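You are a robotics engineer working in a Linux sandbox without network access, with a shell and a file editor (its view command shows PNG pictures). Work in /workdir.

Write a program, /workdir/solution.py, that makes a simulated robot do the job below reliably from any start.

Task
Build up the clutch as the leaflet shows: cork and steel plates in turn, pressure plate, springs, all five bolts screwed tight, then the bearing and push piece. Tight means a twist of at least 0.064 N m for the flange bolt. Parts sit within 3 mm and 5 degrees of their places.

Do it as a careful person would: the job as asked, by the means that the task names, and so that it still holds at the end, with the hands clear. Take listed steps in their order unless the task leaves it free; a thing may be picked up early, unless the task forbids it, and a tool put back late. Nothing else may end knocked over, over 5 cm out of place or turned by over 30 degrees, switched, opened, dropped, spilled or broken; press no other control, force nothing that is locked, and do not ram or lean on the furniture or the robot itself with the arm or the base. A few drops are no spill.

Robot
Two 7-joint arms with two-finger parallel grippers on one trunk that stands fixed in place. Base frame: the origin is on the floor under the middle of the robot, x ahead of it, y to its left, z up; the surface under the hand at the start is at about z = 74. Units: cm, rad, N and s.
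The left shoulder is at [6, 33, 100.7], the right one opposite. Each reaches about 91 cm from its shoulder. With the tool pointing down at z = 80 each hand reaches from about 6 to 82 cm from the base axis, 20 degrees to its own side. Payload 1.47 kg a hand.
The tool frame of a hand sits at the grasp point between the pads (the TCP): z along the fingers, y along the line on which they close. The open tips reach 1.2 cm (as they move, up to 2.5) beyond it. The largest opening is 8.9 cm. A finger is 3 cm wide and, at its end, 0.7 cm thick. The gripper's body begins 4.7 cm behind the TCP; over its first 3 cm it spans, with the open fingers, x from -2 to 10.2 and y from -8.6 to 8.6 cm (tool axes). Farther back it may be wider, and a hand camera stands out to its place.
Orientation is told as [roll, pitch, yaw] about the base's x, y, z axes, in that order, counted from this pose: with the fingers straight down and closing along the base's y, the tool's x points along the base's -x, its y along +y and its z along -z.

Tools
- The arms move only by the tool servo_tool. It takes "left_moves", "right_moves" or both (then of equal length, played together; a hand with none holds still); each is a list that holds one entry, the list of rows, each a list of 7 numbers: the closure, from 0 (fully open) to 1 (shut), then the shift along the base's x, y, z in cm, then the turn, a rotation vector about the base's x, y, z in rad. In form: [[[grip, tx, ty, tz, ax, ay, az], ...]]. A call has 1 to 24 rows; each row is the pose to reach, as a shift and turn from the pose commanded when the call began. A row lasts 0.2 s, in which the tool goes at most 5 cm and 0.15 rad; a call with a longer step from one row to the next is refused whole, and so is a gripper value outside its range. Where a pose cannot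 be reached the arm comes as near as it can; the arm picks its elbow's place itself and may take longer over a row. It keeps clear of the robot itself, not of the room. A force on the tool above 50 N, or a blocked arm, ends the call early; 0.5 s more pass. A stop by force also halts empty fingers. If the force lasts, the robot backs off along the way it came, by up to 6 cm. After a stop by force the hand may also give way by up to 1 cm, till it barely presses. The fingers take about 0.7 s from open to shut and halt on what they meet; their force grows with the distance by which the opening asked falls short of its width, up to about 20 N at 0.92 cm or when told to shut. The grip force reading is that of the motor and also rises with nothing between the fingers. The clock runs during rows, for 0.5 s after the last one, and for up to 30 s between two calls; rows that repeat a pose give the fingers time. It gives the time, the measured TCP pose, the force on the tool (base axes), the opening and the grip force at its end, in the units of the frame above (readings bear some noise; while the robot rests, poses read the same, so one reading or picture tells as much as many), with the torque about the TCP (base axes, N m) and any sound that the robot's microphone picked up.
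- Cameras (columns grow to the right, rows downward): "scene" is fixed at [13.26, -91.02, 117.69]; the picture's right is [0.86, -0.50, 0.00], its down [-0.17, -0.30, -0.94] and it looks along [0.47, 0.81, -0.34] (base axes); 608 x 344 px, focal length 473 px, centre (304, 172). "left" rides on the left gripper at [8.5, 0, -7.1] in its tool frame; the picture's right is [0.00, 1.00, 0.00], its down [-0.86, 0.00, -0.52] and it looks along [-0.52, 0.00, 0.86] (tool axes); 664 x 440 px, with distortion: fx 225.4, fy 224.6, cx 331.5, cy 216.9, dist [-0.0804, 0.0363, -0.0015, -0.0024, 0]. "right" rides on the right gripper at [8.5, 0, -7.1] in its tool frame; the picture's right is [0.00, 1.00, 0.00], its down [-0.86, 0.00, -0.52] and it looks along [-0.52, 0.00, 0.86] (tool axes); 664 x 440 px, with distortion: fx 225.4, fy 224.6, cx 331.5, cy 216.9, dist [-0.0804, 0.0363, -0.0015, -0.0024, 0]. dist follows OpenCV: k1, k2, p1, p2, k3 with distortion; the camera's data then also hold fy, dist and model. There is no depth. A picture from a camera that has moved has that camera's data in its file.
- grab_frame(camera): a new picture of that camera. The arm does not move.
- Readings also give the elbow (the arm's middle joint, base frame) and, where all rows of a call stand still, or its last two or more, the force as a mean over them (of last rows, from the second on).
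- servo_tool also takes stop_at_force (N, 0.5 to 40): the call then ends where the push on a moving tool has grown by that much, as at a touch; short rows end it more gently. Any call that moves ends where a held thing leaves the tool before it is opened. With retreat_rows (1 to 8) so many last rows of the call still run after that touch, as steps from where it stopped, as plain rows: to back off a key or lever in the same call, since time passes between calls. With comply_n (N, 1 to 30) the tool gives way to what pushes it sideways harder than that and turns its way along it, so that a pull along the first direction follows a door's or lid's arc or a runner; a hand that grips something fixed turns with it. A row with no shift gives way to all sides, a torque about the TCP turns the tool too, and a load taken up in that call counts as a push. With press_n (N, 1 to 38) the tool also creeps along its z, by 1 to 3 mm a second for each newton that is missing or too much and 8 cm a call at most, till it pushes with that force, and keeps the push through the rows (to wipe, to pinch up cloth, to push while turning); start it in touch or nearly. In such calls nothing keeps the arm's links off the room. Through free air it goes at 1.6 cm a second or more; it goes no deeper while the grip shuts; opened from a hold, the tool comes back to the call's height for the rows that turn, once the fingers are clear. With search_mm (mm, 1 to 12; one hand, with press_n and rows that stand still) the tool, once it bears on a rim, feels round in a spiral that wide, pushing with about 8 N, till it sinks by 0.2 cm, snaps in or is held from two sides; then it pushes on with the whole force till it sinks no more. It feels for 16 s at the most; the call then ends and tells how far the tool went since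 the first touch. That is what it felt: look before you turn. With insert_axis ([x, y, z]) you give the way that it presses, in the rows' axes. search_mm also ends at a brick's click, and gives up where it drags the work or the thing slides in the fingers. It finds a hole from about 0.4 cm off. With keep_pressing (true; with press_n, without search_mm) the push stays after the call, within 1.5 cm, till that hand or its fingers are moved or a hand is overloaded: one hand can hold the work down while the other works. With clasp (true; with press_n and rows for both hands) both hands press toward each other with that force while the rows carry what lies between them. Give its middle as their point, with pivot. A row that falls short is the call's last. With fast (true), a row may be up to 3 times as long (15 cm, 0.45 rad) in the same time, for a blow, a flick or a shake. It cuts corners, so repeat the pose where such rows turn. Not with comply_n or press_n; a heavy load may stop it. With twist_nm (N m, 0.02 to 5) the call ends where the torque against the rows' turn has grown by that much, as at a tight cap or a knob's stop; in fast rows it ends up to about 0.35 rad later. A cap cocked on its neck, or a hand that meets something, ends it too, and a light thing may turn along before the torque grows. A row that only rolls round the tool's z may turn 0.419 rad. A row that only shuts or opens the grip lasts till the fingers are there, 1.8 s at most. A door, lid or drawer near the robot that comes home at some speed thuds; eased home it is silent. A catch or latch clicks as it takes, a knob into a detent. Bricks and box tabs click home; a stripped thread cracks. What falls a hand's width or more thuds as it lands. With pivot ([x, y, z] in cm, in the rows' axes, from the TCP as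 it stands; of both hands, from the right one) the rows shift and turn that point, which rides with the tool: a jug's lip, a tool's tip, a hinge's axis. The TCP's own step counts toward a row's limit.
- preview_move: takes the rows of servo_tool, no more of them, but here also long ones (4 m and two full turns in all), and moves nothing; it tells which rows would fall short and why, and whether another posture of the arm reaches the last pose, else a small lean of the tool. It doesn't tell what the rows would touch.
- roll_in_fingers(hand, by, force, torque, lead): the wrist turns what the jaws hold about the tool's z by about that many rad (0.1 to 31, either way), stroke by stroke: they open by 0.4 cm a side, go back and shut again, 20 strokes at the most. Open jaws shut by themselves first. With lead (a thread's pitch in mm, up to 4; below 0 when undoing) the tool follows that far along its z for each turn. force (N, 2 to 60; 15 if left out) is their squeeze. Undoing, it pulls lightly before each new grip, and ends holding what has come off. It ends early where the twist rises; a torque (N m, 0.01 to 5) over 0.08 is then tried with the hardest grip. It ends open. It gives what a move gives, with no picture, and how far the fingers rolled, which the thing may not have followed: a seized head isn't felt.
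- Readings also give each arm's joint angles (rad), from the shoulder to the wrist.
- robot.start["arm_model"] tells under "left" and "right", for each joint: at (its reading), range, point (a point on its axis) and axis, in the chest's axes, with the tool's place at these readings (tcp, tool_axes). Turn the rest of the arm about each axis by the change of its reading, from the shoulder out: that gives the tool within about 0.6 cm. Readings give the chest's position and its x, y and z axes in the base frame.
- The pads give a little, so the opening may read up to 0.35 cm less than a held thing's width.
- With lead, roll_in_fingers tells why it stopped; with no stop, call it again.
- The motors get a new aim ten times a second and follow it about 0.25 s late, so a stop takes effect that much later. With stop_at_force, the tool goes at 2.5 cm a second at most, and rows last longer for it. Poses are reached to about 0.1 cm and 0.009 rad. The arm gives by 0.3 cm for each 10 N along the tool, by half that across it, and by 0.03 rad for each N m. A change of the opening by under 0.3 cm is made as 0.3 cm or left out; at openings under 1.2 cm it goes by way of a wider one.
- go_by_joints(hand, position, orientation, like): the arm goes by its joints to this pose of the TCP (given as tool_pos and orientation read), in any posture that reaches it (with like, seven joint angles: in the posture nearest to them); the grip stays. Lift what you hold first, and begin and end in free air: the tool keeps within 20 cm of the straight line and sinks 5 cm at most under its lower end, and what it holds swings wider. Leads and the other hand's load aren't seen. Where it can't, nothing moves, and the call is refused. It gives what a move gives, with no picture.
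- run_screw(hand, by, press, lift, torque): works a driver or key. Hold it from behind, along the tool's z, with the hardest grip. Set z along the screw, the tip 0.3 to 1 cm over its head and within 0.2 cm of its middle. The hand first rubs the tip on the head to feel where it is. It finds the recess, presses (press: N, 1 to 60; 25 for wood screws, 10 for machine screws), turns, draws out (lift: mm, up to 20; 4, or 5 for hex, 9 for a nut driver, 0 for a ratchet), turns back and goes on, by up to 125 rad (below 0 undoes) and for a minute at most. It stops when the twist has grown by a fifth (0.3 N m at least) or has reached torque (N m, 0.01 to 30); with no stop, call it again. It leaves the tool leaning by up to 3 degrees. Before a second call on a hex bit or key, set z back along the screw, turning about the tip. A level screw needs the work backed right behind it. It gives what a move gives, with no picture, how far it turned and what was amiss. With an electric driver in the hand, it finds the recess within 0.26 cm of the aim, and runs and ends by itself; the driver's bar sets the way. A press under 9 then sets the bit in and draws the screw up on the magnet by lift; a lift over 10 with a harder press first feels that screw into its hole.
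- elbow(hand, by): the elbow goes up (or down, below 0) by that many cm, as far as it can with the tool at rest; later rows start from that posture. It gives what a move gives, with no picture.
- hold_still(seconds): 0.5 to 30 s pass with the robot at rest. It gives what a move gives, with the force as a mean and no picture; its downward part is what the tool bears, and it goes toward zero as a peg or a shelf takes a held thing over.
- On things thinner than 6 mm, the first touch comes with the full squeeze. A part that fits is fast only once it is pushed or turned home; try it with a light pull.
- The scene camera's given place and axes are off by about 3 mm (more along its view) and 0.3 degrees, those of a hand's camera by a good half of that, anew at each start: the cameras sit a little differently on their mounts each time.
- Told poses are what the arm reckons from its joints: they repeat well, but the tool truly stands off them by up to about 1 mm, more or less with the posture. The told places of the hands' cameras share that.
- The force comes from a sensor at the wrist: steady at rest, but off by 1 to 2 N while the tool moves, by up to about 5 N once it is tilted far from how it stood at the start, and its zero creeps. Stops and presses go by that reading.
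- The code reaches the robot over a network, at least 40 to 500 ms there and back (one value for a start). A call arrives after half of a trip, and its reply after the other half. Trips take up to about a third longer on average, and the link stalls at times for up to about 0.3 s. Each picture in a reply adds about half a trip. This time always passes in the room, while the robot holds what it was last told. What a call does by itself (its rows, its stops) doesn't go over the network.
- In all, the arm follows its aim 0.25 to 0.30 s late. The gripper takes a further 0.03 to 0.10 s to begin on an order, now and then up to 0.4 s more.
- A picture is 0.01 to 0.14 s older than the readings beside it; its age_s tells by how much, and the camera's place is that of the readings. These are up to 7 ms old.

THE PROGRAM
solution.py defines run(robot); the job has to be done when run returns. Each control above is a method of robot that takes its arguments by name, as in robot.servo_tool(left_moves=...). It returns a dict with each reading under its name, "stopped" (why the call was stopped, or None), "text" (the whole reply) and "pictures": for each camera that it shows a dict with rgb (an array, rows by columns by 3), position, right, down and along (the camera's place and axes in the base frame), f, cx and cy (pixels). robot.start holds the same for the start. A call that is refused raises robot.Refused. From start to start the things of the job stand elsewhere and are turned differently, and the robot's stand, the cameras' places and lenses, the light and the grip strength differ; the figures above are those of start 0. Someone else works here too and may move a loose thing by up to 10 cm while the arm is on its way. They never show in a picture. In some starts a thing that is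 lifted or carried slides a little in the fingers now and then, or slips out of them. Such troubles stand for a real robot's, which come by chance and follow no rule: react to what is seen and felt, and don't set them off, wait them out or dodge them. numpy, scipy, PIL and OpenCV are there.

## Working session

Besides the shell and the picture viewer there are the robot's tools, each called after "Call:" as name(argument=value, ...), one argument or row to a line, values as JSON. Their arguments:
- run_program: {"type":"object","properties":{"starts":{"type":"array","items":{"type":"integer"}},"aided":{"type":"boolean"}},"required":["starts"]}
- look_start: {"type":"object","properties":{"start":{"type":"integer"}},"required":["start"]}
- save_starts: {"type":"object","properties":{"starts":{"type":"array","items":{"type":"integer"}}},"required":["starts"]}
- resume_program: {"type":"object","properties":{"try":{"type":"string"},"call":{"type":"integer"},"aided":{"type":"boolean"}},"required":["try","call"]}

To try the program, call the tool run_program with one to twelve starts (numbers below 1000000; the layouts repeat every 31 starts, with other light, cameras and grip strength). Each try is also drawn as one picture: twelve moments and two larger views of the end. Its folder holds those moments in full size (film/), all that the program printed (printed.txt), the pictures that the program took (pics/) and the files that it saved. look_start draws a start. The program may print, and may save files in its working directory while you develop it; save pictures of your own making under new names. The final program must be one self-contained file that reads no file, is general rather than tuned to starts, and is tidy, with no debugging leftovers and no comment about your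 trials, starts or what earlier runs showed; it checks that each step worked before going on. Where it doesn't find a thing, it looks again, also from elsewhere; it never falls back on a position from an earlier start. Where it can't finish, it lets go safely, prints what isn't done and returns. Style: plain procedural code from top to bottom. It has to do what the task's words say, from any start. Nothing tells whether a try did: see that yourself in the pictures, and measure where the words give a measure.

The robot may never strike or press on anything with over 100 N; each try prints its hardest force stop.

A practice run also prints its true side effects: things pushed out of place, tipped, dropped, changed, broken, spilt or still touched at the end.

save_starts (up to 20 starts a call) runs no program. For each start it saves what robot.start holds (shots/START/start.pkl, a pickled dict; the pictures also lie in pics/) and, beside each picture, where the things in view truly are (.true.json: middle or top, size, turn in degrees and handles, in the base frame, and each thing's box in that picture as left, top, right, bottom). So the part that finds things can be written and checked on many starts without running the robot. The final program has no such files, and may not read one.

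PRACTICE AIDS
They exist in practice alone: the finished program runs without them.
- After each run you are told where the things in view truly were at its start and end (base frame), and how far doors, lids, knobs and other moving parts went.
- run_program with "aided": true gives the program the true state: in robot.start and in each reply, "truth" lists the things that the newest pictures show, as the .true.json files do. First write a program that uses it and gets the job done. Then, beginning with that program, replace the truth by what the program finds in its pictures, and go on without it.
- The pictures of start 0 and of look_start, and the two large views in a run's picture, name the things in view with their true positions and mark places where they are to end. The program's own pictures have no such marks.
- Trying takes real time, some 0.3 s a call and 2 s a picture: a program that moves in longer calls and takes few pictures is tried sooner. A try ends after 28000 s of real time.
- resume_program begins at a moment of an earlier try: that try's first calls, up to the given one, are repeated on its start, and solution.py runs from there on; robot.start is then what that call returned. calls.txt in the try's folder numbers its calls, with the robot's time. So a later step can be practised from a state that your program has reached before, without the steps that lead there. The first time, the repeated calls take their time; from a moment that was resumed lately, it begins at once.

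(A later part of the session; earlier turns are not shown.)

```bash
cd /workdir; cat dev/e_job.py
```

```text
# ---------------------------------------------------------------- taking stock

def truth_of(kind, p):  #D
    names = {'cork': 'cork', 'steel': 'steel', 'plate': 'pressure', 'spring': 'spring', 'bolt': 'bolt', 'bearing': 'bearing', 'push piece': 'push'}  #D
    found = [t for t in world.truth or [] if names[kind] in t['name'] and norm(np.array(t['centre']) - p) < 3]  #D
    t = found and min(found, key=lambda t: norm(np.array(t['centre']) - p))  #D
    return 'TRUTH %s yaw %d tilt %d' % (np.round(np.array(t['centre']) - p, 2).tolist(), t['yaw'], t['tilt']) if t else ''  #D
def tell(what, part):  #D
    log(what, part.kind, part.centre, 'tilt %d yaw %d fit %.2f pic %d' % (np.degrees(np.arccos(min(part.axis[2], 1))), np.degrees(part.yaw), part.fit, world.count), truth_of(part.kind, part.centre))  #D
def survey_views(middle):
    """Pictures from straight above the bench; their places vary from round to round."""
    views, shift = [], 5 * polar(2.4 * world.surveys) * (world.surveys > 0)
    R = turn_z(PI) @ turn([0, .547, 0]) @ POINTING_DOWN
    for hand in sorted(SIDE, key=lambda hand: -norm(pose(hand)[0] - PARKED[hand][0])):
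        for x, y in ((-12, 40), (9, 40), (9, 13), (-12, 13)):
            p = np.array([middle[0] + x, middle[1] * .6 + y * SIDE[hand], 103]) + shift - R @ CAMERA_AT
            if posture(hand, p, R) is not None:
                travel(hand, p, R, 2.8)
                views.append(look(hand))
    world.surveys += 1
    return views


def map_bench(views):
    flat = find_flat(views)
    rings = [part for part in flat if part.kind in RINGS]
    places = rings + [rack for rack in world.racks if all(norm(level(rack.centre - ring.centre)) > 4 for ring in rings)]
    racks = [find_rack(views_of(views, level(place.centre) + WOOD_TOP * UP, 3), place, flat) for place in places]
    world.racks = [rack for rack in racks if rack]
    map_ground(views, flat)
    world.parts = flat


def survey(views=None):
    """Looks over the whole bench and lists the loose parts anew."""
    views = views or survey_views(world.basket.centre)
    map_bench(views)
    small = find_small(views, obstacles(), map_points(BENCH))
    world.parts += [part for part in small if part.fit > .5 + .1 * max(abs(part.centre[1] - world.basket.centre[1]) - 50, 0)]
    world.stale = False
    log('SURVEY', *['%s%s' % (part.kind[:3], np.round(part.centre[:2]).astype(int).tolist()) for part in world.parts])  #D


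def get_bearings():
    """Finds the basket, calibrates both hand cameras on its posts and takes stock. False if there is no basket."""
    first = [make_view(hand, world.readings['pictures'][hand], pose(hand), gap(hand)) for hand in SIDE]
    for hand in SIDE:
        if not go_by_joints(hand, PARKED[hand][0] + 2 * UP, PARKED[hand][1]):
            park(hand)
    basket = find_basket(first)
    for _ in range(3):
        views = survey_views(basket.centre if basket else np.array([60., 0, 0]))
        world.basket = basket = find_basket(views)
        if not basket:
            continue
        map_bench(views)
        centres = {}
        for hand in ('right', 'left'):
            near = views_of([view for view in views if view.hand == hand], posts().mean(0), 2)
            if calibrate(hand, look_round(hand, viewpoints(hand, posts().mean(0))[1]) + near):
                centres[hand] = world.basket.centre.copy()
        if len(centres) == 2:
            world.basket.centre = (centres['left'] + centres['right']) / 2
            world.offset = {hand: centre - world.basket.centre for hand, centre in centres.items()}
            for view in views:
                aim(view, world.correction[view.hand])
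            survey(views)
            return True
    return False


def forget(part):
    world.parts = [other for other in world.parts if other is not part]


def inspect(part, hand):
    """Looks closely at a small part and at what lies round it. Returns the part as it is now, and the pictures."""
    cost, spots = viewpoints(hand, part.centre, part)
    if cost > 2.6:
        other_cost, other_spots = viewpoints(OTHER[hand], part.centre, part)
        if other_cost < cost - .5:
            hand, spots = OTHER[hand], other_spots
    views = look_round(hand, spots)
    if not views:
        forget(part)
        raise Setback(f'the {part.kind} cannot be seen')
    world.parts = [other for other in world.parts if other.kind not in SMALL or norm(other.centre - part.centre) > 3]
    x, y = cell_of(part.centre)
    found = find_small(views, obstacles(), map_points(BENCH)[max(x - 26, 0):x + 27, max(y - 26, 0):y + 27])
    world.parts += [other for other in found if other.fit > .55]
    alike = [other for other in found if other.fit > .55 and other.kind == part.kind]
    if not alike:
        log('   not found; saw', [(o.kind, o.centre.round(1).tolist(), round(o.fit, 2)) for o in found], 'pic', world.count)  #D
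        raise Setback(f'the {part.kind} is not where it was')
    return min(alike, key=lambda other: norm(other.centre - part.centre)), views


def look_again(hand, part, views):
    """Refines a part's place with one more picture; it must still be there."""
    views.append(look(hand))
    before = part.centre
    if part.kind in SMALL:
        bundles, spacing = rays_round(views[-1:], part, obstacles(part))
        shown = len(bundles[0][2]) and (outside(SHAPES[part.kind][:1], before[None], part.axis[None], *bundles[0][:2])[0] < 0)
        there = np.sum(shown) * spacing ** 2 < .8 or bundles[0][2][shown].mean() > .5
        fit_small(views, part, obstacles(part))
    else:
        there = fit_flat(views[-1:], part, obstacles(part)).fit > .55
    tell(' hover', part)  #D
    if not there or part.fit < .5 or norm(part.centre - before) > 1.5:
        forget(part)
        world.stale = True
        raise Setback(f'the {part.kind} has moved')


# ---------------------------------------------------------------- handling

def lower(hand, p, R, step=.2, force=3):
    """Goes gently to a pose; returns how far short of it a touch stopped the hand."""
    stopped = move(hand, p, R, step=step, stop_at_force=force)['stopped']
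    check_hold(hand)
    return float(norm(pose(hand)[0] - p)) if stopped else 0.


def let_go(hand, by=.8):
    held, world.held[hand] = world.held[hand], None
    move(hand, opening=max(gap(hand) + by, 1.6), rest=1)
    return held


def pick(part, seat):
    """Takes a part up. Returns the hand, and whether it is to seat it, pass it on or set it down."""
    world.tried_at.append(part.centre)
    views, plan = [], plan_grip(part, seat)
    if part.kind in SMALL:
        part, views = inspect(part, plan[0] if plan else 'left' if part.centre[1] > 0 else 'right')
        tell(' seen', part)  #D
        plan = plan_grip(part, seat)
    for _ in range(3):
        if not plan:
            return None, part
        hand, grip, purpose = plan
        hover = grip.p + UP * (1.3 + max(np.vstack(hulls(part))[:, 2].max() - grip.p[2] + tip_reach(grip.width), 0) + 1.5 * norm(grip.R[:2, 2]))
        if views and views[-1].hand == hand and norm(pose(hand)[0] - hover) < 1.2 and angle_between(pose(hand)[1], grip.R) < .3:
            break
        travel(hand, hover, grip.R, grip.opening)
        look_again(hand, part, views)
        plan = plan_grip(part, seat)
    else:
        if not plan:
            return None, part
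        hand, grip, purpose = plan
        travel(hand, grip.p + 4 * UP, grip.R, grip.opening)
    log(' grip', hand, grip.use, purpose, 'lean %.2f cost %.1f open %.1f' % (np.arccos(-grip.R[2, 2]), grip.cost, grip.opening), grip.p)  #D
    world.failed_grips.append((grip.p, grip.R))
    move(hand, level(grip.p) + UP * max(pose(hand)[0][2] - .8, grip.p[2] + 1), grip.R, grip.opening)
    settle(hand, level(grip.p) + UP * pose(hand)[0][2], grip.R, .07)
    short = lower(hand, grip.p, grip.R, .3)
    if short < .3:
        p, R = pose(hand)
        move(hand, opening=0)
    log(' shut', 'short', short, 'gap', gap(hand), 'of', grip.width, pose(hand)[0] - grip.p, world.readings[hand + '_contact_force'])  #D
    if short >= .3 or not (.4 if grip.use == 'rough' else .6 * grip.width) < gap(hand) < grip.width + .45:
        move(hand, opening=grip.opening)
        move(hand, pose(hand)[0] + 3 * UP)
        raise Setback(f'the grip on the {part.kind} failed')
    world.failed_grips.pop()
    world.tried_at.pop()
    forget(part)
    world.held[hand] = hold_of(part, grip, p, R)
    world.held[hand].width = gap(hand)
    move(hand, p + 3.5 * UP, R, step=.7)
    check_hold(hand)
    return hand, purpose


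def measure_hold(hand, view):
    """Corrects, from a picture of this hand's camera, how the part sits in the fingers."""
    held, (p, R) = world.held[hand], view.tool
    part = as_held(held, p, R)
    tell('  expected', part)  #D
    if held.kind in SMALL:
        start, axis = part.centre, part.axis
        bundles, spacing = rays_round([view], part, obstacles())

        def prior(centres, axes):
            return np.hstack([(centres - start) @ R * [1.5, 12, 8], (axes - axis) @ R * [10, 30, 10]])

        if len(bundles[0][2]) > 150:
            _, part.centre, part.axis, part.fit = match_silhouettes(bundles, spacing, SHAPES[held.kind], start, axis[None], prior)
    else:
        fit_flat([view], part)
    tell('  measured', part)  #D
    if part.fit > .5 and held.kind not in SMALL:
        held.centre, held.axes = R.T @ (part.centre - p), R.T @ attitude(part)


def pass_over(giver):
    """Hands a part that is held by its side to the other hand, which takes it by its top."""
    held, taker, meeting = world.held[giver], OTHER[giver], np.array([41., 0., 90.])
    half = np.arccos(-held.axes[2, 2]) / 2
    giving, taking = (np.array([0, -SIDE[hand] * np.sin(half), -np.cos(half)]) for hand in (giver, taker))
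    R, Q = frame(-taking, giving), frame([1, 0, 0], taking)
    travel(giver, meeting - R @ held.centre, R)
    settle(giver, meeting - R @ held.centre, R, .08)
    measure_hold(giver, look(giver))
    wanted = end_hold(held.kind)
    p = as_held(held, *pose(giver)).centre - Q @ wanted.centre
    travel(taker, p - 5 * taking, Q, wanted.width + 1.4, alone=False)
    move(taker, p - 1.6 * taking, Q, step=1.5)
    settle(taker, p - 1.6 * taking, Q, .07)
    look(taker)  #D
    short = lower(taker, p, Q, .3, 4)
    wanted.centre = pose(taker)[1].T @ (as_held(held, *pose(giver)).centre - pose(taker)[0]) * [1, 0, 1]
    move(taker, opening=0)
    log(' pass', 'short', short, pose(taker)[0] - p, 'gap', gap(taker), world.readings[taker + '_contact_force'])  #D
    taken = abs(gap(taker) - wanted.width) < .3
    if taken:
        world.held[taker] = wanted
        let_go(giver, 1.4)
    leaver = giver if taken else taker
    if not taken:
        move(taker, opening=wanted.width + 1.4)
    move(leaver, pose(leaver)[0] - 6 * pose(leaver)[1][:, 2], step=1.5)
    park(leaver)
    if not taken:
        raise Setback(f'the {held.kind} was not taken over')
    check_hold(taker)
    return taker


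def set_down(hand):
    """Lays the held part on free mat where both hands reach it."""
    held = world.held[hand]
    rest = rest_pose(hand, held, pose(hand)[1], clear_spot(), heights(obstacles()))
    if not rest:
        R = turn_z(heading(clear_spot() - shoulder(hand)) + PI) @ POINTING_DOWN
        rest = 0, clear_spot() + UP * (8 if held.kind in SMALL else 12), R
    _, p, R = rest
    travel(hand, p + 2 * UP, R)
    lower(hand, p - .1 * UP, R, .25)
    part = as_held(let_go(hand, 1.4), *pose(hand))
    part.centre[2] += BENCH - lowest(SHAPES[part.kind], part.centre, part.axis)
    move(hand, pose(hand)[0] + 4 * UP, step=1.5)
    world.parts.append(part)
    log(' set down', part.kind, part.centre, part.axis)  #D
    return part


def seat_offset(hand, view):
    """Where this picture shows the basket, against where it is thought to be."""
    held = as_held(world.held[hand], *view.tool)
    view.free = view.free * (1 - painted(view, [held] + [part for part in world.fitted if part.kind == 'bolt'], .1))
    numbers, places = sight_posts(view, .45)
    shift = np.median(places - posts()[numbers], 0) if len(numbers) > 1 else np.zeros(3)
    log('  posts', numbers, shift)  #D
    return shift


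def poke(hand, p, R, start):
    """Lowers the tool straight down from a height toward p; returns where a touch or the end of the way finds it."""
    if pose(hand)[0][2] < start - .1:
        move(hand, level(pose(hand)[0]) + UP * start)
    settle(hand, level(p) + UP * start, R, .04)
    lower(hand, p, R, .15, 2.5)
    return pose(hand)[0]


def feel_in(hand, p, R, entry):
    """Lowers a part to p. While it stops at the height where it would enter, tries the likeliest place not yet tried."""
    kind = world.held[hand].kind
    if kind == 'bolt':
        entry = poke(hand, p + .36 * R[:, 1] - .3 * UP, R, entry + .6)[2]
        log('  rim', entry - p[2] - .45)  #D
        p = level(p) + UP * (entry - .6)
    offsets = np.dstack([*np.mgrid[-.6:.61:.02, -.6:.61:.02], np.zeros((61, 61))])
    odds = (1 + ((offsets @ R[:, :2] / [.2, .14]) ** 2).sum(2)) ** -2.5
    for _ in range(24):
        offset = offsets[np.unravel_index(cv2.GaussianBlur(odds, (0, 0), 2.5).argmax(), odds.shape)]
        reached = poke(hand, p + offset, R, entry + .45)
        log('  feel', (reached - p)[:2], 'depth', entry - reached[2], world.readings[hand + '_contact_force'])  #D
        if reached[2] < entry - min(.6, .42 * (entry - p[2])):
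            return
        odds *= np.where(norm(offsets - level(reached - p)) < .1, .03, 1) * np.where(norm(offsets - offset) < .06, .4, 1)
    raise Setback(f'the {kind} does not go in')


def seat_part(hand, seat):
    """Brings the held part over its seat, puts it in and lets go."""
    held = world.held[hand]
    if held.kind not in SMALL:
        measure_hold(hand, look(hand))
    shift = np.zeros(3)
    for aimed in (False, True):
        world.seat_terrain = heights(fixtures())
        found = seat_pose(hand, held, seat, joints(hand)[6] * (held.kind != 'bolt' or aimed), 3 if aimed else .15)
        if not found:
            raise Setback(f'the {held.kind} is held askew')
        p, R = found[0] + shift, found[1]
        entry = ENTRY[held.kind] - (R @ held.centre)[2]
        hover = level(p) + UP * (max(entry, p[2]) + (1.3 if held.kind not in RINGS else 3))
        if not aimed:
            travel(hand, hover, R)
            view = look(hand)
            measure_hold(hand, view)
            shift = seat_offset(hand, view)
    if angle_between(pose(hand)[1], R) > .25:
        travel(hand, hover, R)
    log(' seat', hand, p, 'entry', entry, 'lean %.2f q7 %.1f' % (np.arccos(-R[2, 2]), joints(hand)[6]))  #D
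    if p[2] > entry - .15:
        settle(hand, p + UP, R)
        short = lower(hand, p - .15 * UP * (held.kind in RINGS), R, .15, 2.5)
        log('  lowered', short, pose(hand)[0] - p)  #D
    else:
        feel_in(hand, p, R, entry)
    let_go(hand, .7)
    move(hand, pose(hand)[0] + 3.5 * UP, step=1.2)
    return shift


def tighten(hand, seat):
    """Screws the bolt that stands in a post's bore tight."""
    for hand in (hand, OTHER[hand]):
        p = level(seat) + UP * (SEATED['bolt'] + .3 + tip_reach(1.2))
        R = turn_z(heading(p - shoulder(hand)) + PI) @ POINTING_DOWN
        if reaches(hand, p, R, 2):
            break
    travel(hand, p + 2.5 * UP, R, 2.6)
    view = look(hand)
    settle(hand, p + 1.2 * UP, R)
    short = lower(hand, p, R)
    log(' screw', hand, 'short', short, joints(hand)[6])  #D
    for _ in range(3):
        reply = call('roll_in_fingers', hand=hand, by=31, lead=1., torque=.1)
        log('  rolled', [l[:200] for l in reply['text'].split('\n') if 'roll' in l], pose(hand)[0] - p, gap(hand))  #D
        if reply['stopped']:
            break
    world.closure[hand] = 1 - gap(hand) / WIDEST
    move(hand, pose(hand)[0] + 3 * UP, step=1.5)
    return 'twist' in (reply['stopped'] or '')


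def lying_on(ring):
    """A small part that would be lifted with a ring or the plate, or None."""
    inner, outer = (0, 5.8) if ring.kind == 'plate' else (4.5, 6.05)
    for part in world.parts:
        if part.kind in SMALL:
            points = (np.vstack([*hulls(part), part.centre]) - ring.centre) @ attitude(ring)
            if ((norm(points[:, :2]) > inner) & (norm(points[:, :2]) < outer) & (points[:, 2] > 0)).any():
                return part


def tries(part):
    return sum(norm(level(part.centre - place)) < 2 for place in world.tried_at)


def choose(kind):
    """The loose part of a kind that promises the least trouble, or None."""
    def trouble(part):
        distance = norm(part.centre - world.basket.centre) / 100
        return tries(part) + distance + (1 - part.fit) * 2 + (bool(lying_on(part)) if kind not in SMALL else 1 - abs(part.axis[2]))
    return min((part for part in world.parts if part.kind == kind), key=trouble, default=None)


def attempt(kind, seat):
    """One go at fitting a part of this kind; False if it only served to get ready for the next."""
    if world.stale or not choose(kind):
        survey()
    part = choose(kind)
    if not part:
        raise Setback(f'no {kind} is to be seen')
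    log('TRY', kind, part.centre, tries(part))  #D
    in_the_way = lying_on(part) if kind not in SMALL else None
    hand, purpose = pick(in_the_way or part, None if in_the_way else seat)
    if hand is None:
        near = [other for other in world.parts if other.kind in SMALL and 0 < norm(other.centre - purpose.centre) < 9]
        if not near:
            raise Setback(f'there is no room to grip the {kind}')
        hand, purpose = pick(min(near, key=lambda other: tries(other) + norm(other.centre - purpose.centre) / 9), None)
        if hand is None:
            raise Setback(f'there is no room to grip the {kind}')
    if purpose == 'rest':
        set_down(hand)
        return False
    if purpose == 'pass':
        hand = pass_over(hand)
    seat_part(hand, seat)
    look(hand)  #D
    tell(' done', thing(kind, level(seat) + UP * {'cork': 79, 'steel': 79, 'bolt': 83.3}.get(kind, SEATED[kind])))  #D
    if kind == 'bolt' and not tighten(hand, seat):
        raise Setback('the bolt did not get tight')
    if kind not in RINGS:
        world.fitted.append(thing(kind, level(seat) + UP * (82.75 if kind == 'bolt' else SEATED[kind]), yaw=world.basket.yaw))
    return True


def empty_hands():
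    for hand in SIDE:
        if world.held[hand]:
            move(hand, pose(hand)[0] + 3 * UP, step=1.5)
            set_down(hand)


def fit(kind, seat):
    for _ in range(12):
        try:
            empty_hands()
            if attempt(kind, seat):
                return True
        except (Setback, world.robot.Refused) as setback:
            print('Trying again:', setback) if not globals().get('log') else 0  #D
            log('SETBACK', setback)  #D
        except Exception:  #D
            import traceback; log('CRASH', traceback.format_exc())  #D
    return False


def run(robot):
    vars(world).update(
        robot=robot, readings=dict(robot.start), arms=robot.start['arm_model'], chest=np.array(robot.start['chest position']),
        closure=dict.fromkeys(SIDE, 0.), held=dict.fromkeys(SIDE), correction=dict.fromkeys(SIDE, np.zeros(6)),
        mat_colour=dict.fromkeys(SIDE, (-.32, -.12, 80)), offset=dict.fromkeys(SIDE, np.zeros(3)), ground=None, racks=[], parts=[], fitted=[],
        failed_grips=[], tried_at=[], surveys=0, stale=True)
    world.meta, world.count, world.truth = [], 0, None  #D
    if not get_bearings():
        print('Not done: the clutch basket was not found.')
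        return
    middle = world.basket.centre
    steps = [(kind, middle) for kind in ['cork', 'steel'] * 3 + ['cork', 'plate']]
    steps += [(kind, post) for kind in ('spring', 'bolt') for post in posts()]
    steps += [('bearing', middle), ('push piece', middle)]
    for number, (kind, seat) in enumerate(steps):
        log('== STEP', number, kind)  #D
        open('state_%d.pkl' % number, 'wb').write(zlib.compress(pickle.dumps({'at': world.readings['time'], **{k: v for k, v in vars(world).items() if k not in ('robot', 'readings', 'meta', 'count', 'results', 'candidates')}})))  #D
        if not fit(kind, seat):
            print('Not done:', ', '.join(kind for kind, _ in steps[number:]))
            break
        world.stale |= kind == 'plate'
    else:
        print('The clutch is built up.')
    empty_hands()
    for hand in SIDE:
        park(hand)
```

```bash
cd /workdir; cat dev/d_plan.py dev/b_views.py
```

```text
# ---------------------------------------------------------------- getting about

PARKED = {hand: (np.array([33., 44. * side, 97.]), turn_z(1.6 * side) @ POINTING_DOWN) for hand, side in SIDE.items()}


def box_points(box, spacing):
    steps = [np.linspace(low, high, int(np.ceil((high - low) / s)) + 1) for low, high, s in zip(box[::2], box[1::2], spacing)]
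    return np.stack(np.meshgrid(*steps), -1).reshape(-1, 3)


@lru_cache
def hand_points(opening, width):
    """Points, in tool axes, that fill the room the hand takes while it closes from an opening to a width."""
    stroke = np.array([0, 0, (opening - width) / 2, 0, 0, 0])
    finger = np.vstack([box_points(box - stroke, spacing) for box, spacing in zip(FINGER_BOXES, ((.3, .25, .8), (.5, .45, .9), (.7, .7, 1)))])
    knuckles = opening / 2 + 4.3
    return np.vstack([on_finger(finger, -1, opening), on_finger(finger, 1, opening),
                      box_points((-2.2, 2.2, -knuckles, knuckles, -8, -4.7), (1.1, 1, 1.7)),
                      box_points((2, 11, -3, 3, -12, -6.2), (1.2, 1.2, 2)), box_points((-4.5, 4.5, -6.5, 6.5, -22, -7.7), (2, 2, 3))])


def clearance(terrain, p, R, points):
    placed = points @ R.T + p
    return (placed[:, 2] - terrain[cell_of(placed)]).min()


def obstacles(without=None):
    return fixtures() + [part for part in world.parts if part is not without]


def as_held(held, p, R):
    """The held part as a thing in the room, with the tool at this pose."""
    part = thing(held.kind, p + R @ held.centre)
    set_attitude(part, R @ held.axes)
    return part


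def check_hold(hand):
    held = world.held[hand]
    if held and gap(hand) < held.width * .55:
        world.held[hand], world.stale = None, True
        raise Setback(f'the {held.kind} slipped out')


def travel(hand, p, R, opening=None, alone=True):
    """Takes a hand to a pose in free air, rising over whatever is on the way."""
    if alone:
        park(OTHER[hand])
    held, (p0, R0) = world.held[hand], pose(hand)
    path, height = swing_path(hand, p, R, 1 if held else 1.7), BENCH
    if world.ground is not None:
        terrain = cv2.dilate(heights(obstacles()), disc(1.2 / CELL))
        points = hand_points(round(max(gap(hand), opening or 0), 1), 0)
        if held:
            points = np.vstack([points, *hulls(as_held(held, np.zeros(3), np.eye(3)))])
        needed = [(q[2] + 1 - clearance(terrain, q, Q, points), q[2]) for q, Q in [(p0, R0), *path]]
        if any(need > z for need, z in needed):
            height = max(needed)[0]
    usual = posture(hand, p0, R0)
    contorted = usual is not None and abs(usual - joints(hand)).max() > .9
    height += 4 * contorted
    if p0[2] < height:
        move(hand, level(p0) + UP * height, step=3.)
    if opening is not None:
        world.closure[hand] = float(np.clip(1 - opening / WIDEST, 0, 1))
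    top = np.maximum(p, level(p) + UP * height)
    if contorted: log('   contorted', hand, joints(hand), usual)  #D
    if not (contorted and go_by_joints(hand, top, R)):
        follow(hand, [(np.maximum(q, level(q) + UP * height), Q) for q, Q in path], fast=not held)
    check_hold(hand)
    if norm(pose(hand)[0] - top) > 1.5 or angle_between(pose(hand)[1], R) > .12:
        log('   fell short', hand, top, pose(hand)[0], joints(hand))  #D
        move(hand, pose(hand)[0] + 4 * UP)
        if not go_by_joints(hand, top + 4 * UP, R):
            raise Setback('the arm found no way')
    if norm(pose(hand)[0] - p) > .3 or abs(gap(hand) - (opening or gap(hand))) > .3:
        move(hand, p, R, step=3.)
    check_hold(hand)
    if norm(pose(hand)[0] - p) > .6:
        raise Setback('the hand did not get there')


def park(hand):
    if norm(pose(hand)[0] - PARKED[hand][0]) > 3:
        travel(hand, *PARKED[hand], alone=False)


def look(hand):
    reply = world.robot.grab_frame(camera=hand)
    world.truth = reply.get('truth'); world.count += 1  #D
    world.meta.append(dict(hand=hand, pic={k: v for k, v in reply['pictures'][hand].items() if k != 'rgb'}, pose=pose(hand), gap=gap(hand), truth=world.truth, time=world.readings['time'], name=sys._getframe(1).f_code.co_name, held=world.held[hand] and dict(vars(world.held[hand])), correction=world.correction[hand], offset=world.offset[hand])); pickle.dump(world.meta, open('meta.pkl', 'wb'))  #D
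    return make_view(hand, reply['pictures'][hand], pose(hand), gap(hand))


def viewpoints(hand, target, without=None):
    """Two tool poses from which the camera sees a place from well apart, or as many as there are."""
    terrain = heights(obstacles(without))
    padded, bearing, options = cv2.dilate(terrain, disc(1.2 / CELL)), heading(target - shoulder(hand)), []
    for lean, yaw in product((0, .25, .5, .75), np.linspace(-2.6, 2.6, 11)):
        R = turn(-polar(bearing + PI / 2, lean)) @ turn_z(bearing + PI + yaw) @ POINTING_DOWN
        sight = R @ unit(CAMERA_LOOKS + [.07, 0, 0])
        lines = target + circle(1., 6, .3)[:, None] - np.arange(1.5, 12, .5)[:, None] * sight
        hidden = ((lines[..., 2] < terrain[cell_of(lines)]).any(1) | ~plain_behind(lines[:, 0], sight)).mean()
        for distance in (16, 19, 22, 26):
            p = target - distance * sight - R @ CAMERA_AT
            if clearance(padded, p, R, hand_points(3., 0)) > 1.2:
                if posture(hand, p, R) is not None:
                    options.append(Record(p=p, R=R, sight=sight, yaw=yaw, cost=distance / 30 + .3 * lean + 3 * hidden))
                break
    pairs = list(combinations(options, 2)) or [(option, option) for option in options]
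    if not pairs:
        return 99, []
    costs = [a.cost + b.cost + 2.5 * max(.9 - norm(a.sight - b.sight), 0) + .1 * abs(a.yaw - b.yaw) for a, b in pairs]
    now = joints(hand)[6]
    return min(costs), sorted(pairs[np.argmin(costs)], key=lambda o: abs(posture(hand, o.p, o.R)[6] - now))


def look_round(hand, spots):
    views = []
    for spot in spots:
        travel(hand, spot.p, spot.R, 3.)
        views.append(look(hand))
    return views


# ---------------------------------------------------------------- grips

# The width between the pads, and from where to where along the axis the finger tips may end, in a grip from above.
END_GRIP = {'spring': (1.5, .7, 1.05), 'bolt': (1.25, .22, .65), 'push piece': (1.6, .5, .8), 'bearing': (2.55, -.1, .2),
            'plate': (3.15, .7, 1.15)}
# The width between the pads, and how far behind the part's middle they begin, in a grip that leaves its top free.
SIDE_GRIP = {'spring': (1.5, -.1), 'bolt': (.55, .45), 'push piece': (.95, .35)}
# The height of a part's middle where it first can touch on its way in, and where it is to be let go.
ENTRY = {'cork': 80.9, 'steel': 80.8, 'plate': 84.25, 'spring': 84.25, 'bolt': 83.75, 'bearing': 82.8, 'push piece': 84.}
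SEATED = {'cork': 80.5, 'steel': 80.5, 'plate': 80.7, 'spring': 80.9, 'bolt': 83.3, 'bearing': 82.3, 'push piece': 82.8}


def tool_axes(closing, lean):
    z = turn(closing * lean) @ -UP
    return np.stack([np.cross(closing, z), closing, z], -1)


def ring_grips(part):
    """Grips on a ring's wall: use, tool axes, place of the tips, width, how much higher they may be, and cost."""
    radius, width = (5.45, 1.8) if part.kind == 'cork' else (5.1, 1.6)
    for angle, lean in product(np.arange(0, 2 * PI, PI / 45), (0, -.14, .14, -.28, .28)):
        outward = unit(polar(angle) - part.axis * (polar(angle) @ part.axis))
        for sign in (-1, 1):
            yield ('fit', tool_axes(sign * polar(angle), lean), part.centre + radius * outward + UP * (SHAPES[part.kind][0][1] - .35),
                   width, .45, 3 * abs(lean))


def body_grips(part):
    """Grips across a whole part, in the same terms: from its top, from its side for passing it on, or anyhow."""
    tilted = abs(part.axis[2]) < .99
    square = heading(part.axis) + PI / 2 if tilted else 0
    outline_points = np.vstack(hulls(part)) - part.centre
    for k, lean, offset in product(range(24), (0, -.1, .1, -.2, .2, -.3, .3, -.4, .4, -.5, .5, -.62, .62, -.8, .8), (0, -.8, .8)):
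        R = tool_axes(polar(square + k * PI / 12), lean)
        x, closing, z = R.T
        cost = 1.5 * abs(lean) + .6 * abs(offset)
        for axis in [part.axis, -part.axis][:1 + (part.kind in ('spring', 'bearing'))] if k % 12 == 0 or not tilted else ():
            slant = np.arccos(np.clip(-z @ axis, -1, 1))
            if slant < .65:
                width, deepest, highest = END_GRIP[part.kind]
                deepest += {'bolt': .67, 'plate': 1.1 + abs(offset)}.get(part.kind, 0) * np.tan(slant)
                yield 'fit', R, part.centre + deepest * axis + offset * x, width, highest - deepest, cost + slant, axis
            elif part.kind in SIDE_GRIP and 1.5 < slant < 2.1 and x @ axis > 0 and offset == 0:
                width, edge = SIDE_GRIP[part.kind]
                tips = part.centre - (edge + .3) * axis / (x @ axis) - 1.2 * x + .42 * z
                yield 'pass', R, tips, width, .2, cost, axis
        if part.kind in SMALL:
            low, high = (outline_points @ closing).min(), (outline_points @ closing).max()
            tips = part.centre + (low + high) / 2 * closing + .5 * z + offset * x + .6 * UP * max(part.axis[2], 0) * (part.kind in HEADED)
            yield 'rough', R, tips, high - low, .6, cost + 1 + abs(np.sin(k * PI / 6)) * tilted + (k % 12 == 6) * tilted * .4, part.axis


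def possible_grips(part):
    """The grips for which the hand has room, cheapest first."""
    terrain = heights(obstacles(part))
    padded, grips = cv2.dilate(terrain, disc(.5 / CELL)), []
    for use, R, tips, width, spare, cost, *axis in (ring_grips if part.kind in RINGS else body_grips)(part):
        width = round(width, 1)
        p = tips - tip_reach(width) * R[:, 2]
        for slack in (1.3, .8, .55):
            opening = round(max(width + slack, 1.6), 1)
            rise = max(.08 - clearance(terrain, p, R, hand_points(opening, width)), 0)
            if rise <= spare:
                tight = clearance(padded, p + rise * UP, R, hand_points(opening, width)) < 0
                axes = attitude(part) if not axis or axis[0] @ part.axis > 0 else attitude(part) @ POINTING_DOWN
                grips.append(Record(use=use, p=p + rise * UP, R=R, width=width, opening=opening, axes=axes,
                                    cost=cost + 2 * rise + .5 * tight + 1.3 - slack + (slack < .6)))
                if not tight:
                    break
    return sorted(grips, key=lambda grip: grip.cost)


def hold_of(part, grip, p, R):
    """How a part sits in the fingers once they have closed on it at this pose."""
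    centre, axes = R.T @ (part.centre - p), R.T @ grip.axes
    if part.kind not in RINGS and grip.use != 'rough':
        centre[1] = 0
        axes = turn_onto(axes[:, 2], unit(axes[:, 2] * [1, 0, 1])) @ axes
    return Record(kind=part.kind, centre=centre, axes=axes, width=grip.width)


def end_hold(kind):
    width, deepest, _ = END_GRIP[kind]
    return Record(kind=kind, centre=UP * (tip_reach(width) + deepest + .12), axes=POINTING_DOWN, width=width)


def reaches(hand, p, R, above):
    return posture(hand, p, R) is not None and posture(hand, p + above * UP, R) is not None


def seat_pose(hand, held, seat, wrist=0., firmly=.15):
    """The tool pose in which to let a held part go at its seat, or None. Wrist is the last joint's wished angle."""
    count, options = REPEATS.get(held.kind, 18), []
    points = hand_points(round(held.width + .7, 1), round(held.width, 1))
    for k in range(count):
        R = turn_z(world.basket.yaw + 2 * PI * k / count) @ held.axes.T
        p = level(seat) + UP * SEATED[held.kind] - R @ held.centre
        if held.kind in RINGS:
            off_gap = abs(wrap(heading(-R @ held.centre * [1, 1, 0] + tip_reach(held.width) * R[:, 2]) - world.basket.yaw - PI, 2 * PI / 5))
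            short, cost = WALL_TOP - (points @ R[2] + p[2]).min(), off_gap + 30 * max(off_gap - .19, 0)
        else:
            short = cost = max(.1 - clearance(world.seat_terrain, p, R, points), 0)
        p = p + short * UP
        if cost < {'bolt': .1, 'push piece': 1.}.get(held.kind, 2.4) and reaches(hand, p, R, 4):
            options.append((cost + firmly * abs(posture(hand, p, R)[6] - wrist), k, p, R))
    return min(options)[2:] if options else None


def clear_spot():
    """The free piece of mat that is nearest to the middle in front of the robot."""
    room = cv2.distanceTransform((world.free_mat & (heights(obstacles()) == BENCH)).astype(np.uint8), cv2.DIST_L2, 5) * CELL
    points = map_points(BENCH)
    return points[np.unravel_index((norm(points - [42, 0, BENCH]) + 5 * np.maximum(5.5 - room, 0)).argmin(), room.shape)]


def rest_pose(hand, held, R0, spot, terrain):
    """The cost and the tool pose for setting a part down so that it is easier to take next time, or None."""
    axis = R0 @ held.axes[:, 2]
    upright = held.kind not in SIDE_GRIP or (held.kind != 'bolt' and axis[2] > .85)
    tilt = LYING_TILT.get(held.kind, 0) * (not upright)
    away = unit(level(axis if norm(level(axis)) > .1 else R0[:, 2] * axis[2] + .01 * R0[:, 0]))
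    swing = turn_vector(turn_onto(axis, away * np.sin(tilt) + UP * np.cos(tilt)))
    points, options = hand_points(round(held.width + 1, 1), round(held.width, 1)), []
    for share, yaw in product((1, .75, .5, .25, 0), np.arange(12) * PI / 6):
        R = turn_z(yaw) @ turn(share * swing) @ R0
        if R[2, 2] < -.62:
            part = as_held(held, np.zeros(3), R)
            p = spot - level(part.centre) + UP * (.05 - lowest(SHAPES[held.kind], part.centre, part.axis))
            drop = max(.1 - clearance(terrain, p, R, points), 0)
            facing = (held.kind in HEADED and not upright) * max(abs(heading(part.axis)) - 1.2, 0)
            options.append((2 * (1 - share) * norm(swing) + 1.5 * drop + facing + .3 * R[0, 0] * -1 - .3 * R[0, 2], p + drop * UP, R))
    return next((option for option in sorted(options, key=lambda o: o[0]) if reaches(hand, *option[1:], 6)), None)


def plan_grip(part, seat):
    """The hand and the grip for a part: straight to its seat, else by way of the other hand, else to set it down."""
    world.seat_terrain = heights(fixtures())
    choices = []
    for grip, hand in product(possible_grips(part), SIDE):
        if SIDE[hand] * grip.p[1] > -24 and norm(grip.p - 20 * grip.R[:, 2] - shoulder(hand)) < 73:
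            failed = sum(norm(grip.p - p) < 1.5 and angle_between(grip.R, R) < .4 for p, R in world.failed_grips)
            away = min(norm(pose(hand)[0] - grip.p) / 40, .4) + .12 * angle_between(pose(hand)[1], grip.R)
            choices.append((grip.cost + failed + away + max(norm(grip.p - shoulder(hand)) - 68, 0) / 20, hand, grip))
    choices.sort(key=lambda choice: choice[0])

    def reachable(uses, most):
        found = 0
        for cost, hand, grip in choices:
            if found < most and grip.use in uses and reaches(hand, grip.p, grip.R, 7):
                found += 1
                yield cost, hand, grip

    if seat is not None:
        for cost, hand, grip in reachable(['fit'], 150):
            if cost < 4.5 and seat_pose(hand, hold_of(part, grip, grip.p, grip.R), seat):
                return hand, grip, 'seat'
        for cost, hand, grip in reachable(['pass'], 40):
            if cost < 4.5 and seat_pose(OTHER[hand], end_hold(part.kind), seat):
                return hand, grip, 'pass'
    spot, terrain, plans = clear_spot(), heights(obstacles(part)), []
    for cost, hand, grip in reachable(['fit', 'pass', 'rough'], 60):
        rest = rest_pose(hand, hold_of(part, grip, grip.p, grip.R), grip.R, spot, terrain)
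        if rest:
            plans.append((cost + rest[0], hand, grip))
    return (*min(plans, key=lambda plan: plan[0])[1:], 'rest') if plans else None


# ---------------------------------------------------------------- pictures

# Each material's log(R/G) and log(B/G) against the bench mat's, and their spreads.
MATERIALS = {'mat': (0, 0, .065, .065), 'grey': (.29, .1, .085, .11), 'blue': (-.15, .6, .17, .16),
             'wood': (.56, -.24, .12, .09), 'red': (1., .08, .22, .13)}

# The hand as boxes in tool axes: x from and to, y from and to, z from and to.
# A finger's y counts from its pad and its z from its tip.
FINGER_BOXES = [(-1.5, 1.5, 0, .7, -4.7, 0), (-.95, .95, .7, 1.35, -4.7, -1.3), (-1., 1., 0, 2.6, -6.5, -3.6)]


def corners(box):
    return np.array([[x, y, z] for x in box[:2] for y in box[2:4] for z in box[4:]], float)


def on_finger(points, sign, opening):
    return (points + [0, opening / 2, tip_reach(opening)]) * [1, sign, 1]


def aim(view, correction):
    """Places a view's camera: where it is told to be, plus a shift and a turn in its own axes."""
    told = np.array([view.told[axis] for axis in ('right', 'down', 'along')]).T
    view.origin = view.told['position'] - world.offset[view.hand] + told @ correction[:3]
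    view.axes = told @ turn(correction[3:])


def project(view, points):
    local = (points - view.origin) @ view.axes
    x, y = (local[..., k] / np.maximum(local[..., 2], .5) for k in (0, 1))
    k1, k2, p1, p2, k3 = view.told['dist']
    r = np.minimum(x * x + y * y, 4)
    gain = 1 + r * (k1 + r * (k2 + r * k3))
    u = view.told['f'] * (x * gain + 2 * p1 * x * y + p2 * (r + 2 * x * x)) + view.told['cx']
    v = view.told['fy'] * (y * gain + p1 * (r + 2 * y * y) + 2 * p2 * x * y) + view.told['cy']
    return np.stack([u, np.where(local[..., 2] > .5, v, -999)], -1)


def sample(image, pixels):
    """The image's values at the pixels; zero outside of it."""
    grid = pixels.reshape(-1, pixels.shape[-2], 2).astype(np.float32)
    values = cv2.remap(image, grid, None, cv2.INTER_LINEAR)
    return values.reshape(*pixels.shape[:-1], *image.shape[2:]).astype(np.float32)


def paint_hull(view, mask, points):
    pixels = project(view, points)
    if (pixels[:, 1] > -999).all():
        cv2.fillConvexPoly(mask, cv2.convexHull(np.round(pixels * 8).astype(np.int32)), 1, shift=3)


def make_view(hand, picture, tool, opening):
    """A picture with its camera, the pixels that the hand leaves free, and each material's share of every pixel."""
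    view = Record(hand=hand, rgb=picture['rgb'], told={k: v for k, v in picture.items() if k != 'rgb'}, tool=tool)
    aim(view, world.correction[hand])
    hidden = np.zeros(view.rgb.shape[:2], np.uint8)
    hidden[364:] = 1
    for box in FINGER_BOXES:
        for sign in (-1, 1):
            paint_hull(view, hidden, on_finger(corners(box), sign, opening) @ tool[1].T + tool[0])
    view.free = 1 - cv2.dilate(hidden, np.ones((5, 5), np.uint8))
    rgb = cv2.GaussianBlur(view.rgb.astype(np.float32), (0, 0), .8) + 4
    red, blue, light = np.log(rgb[..., 0] / rgb[..., 1]), np.log(rgb[..., 2] / rgb[..., 1]), rgb.mean(2)
    greenish = (red < -.15) & (blue < .08) & (view.free > 0)
    if greenish.sum() > 3000:
        world.mat_colour[hand] = [np.median(x[greenish]) for x in (red, blue, light)]
    red0, blue0, light0 = world.mat_colour[hand]
    noise = (1.5 / light) ** 2
    odds = {name: np.exp(-.5 * np.minimum((red - red0 - a) ** 2 / (sa * sa + noise) + (blue - blue0 - b) ** 2 / (sb * sb + noise), 80))
            for name, (a, b, sa, sb) in MATERIALS.items()}
    total = sum(odds.values())
    view.share = {name: (255 * odd / total).astype(np.uint8) for name, odd in odds.items()}
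    view.share['dark'] = (view.share['grey'] * np.clip(3 - 2 * light / light0, 0, 1)).astype(np.uint8)
    return view
```

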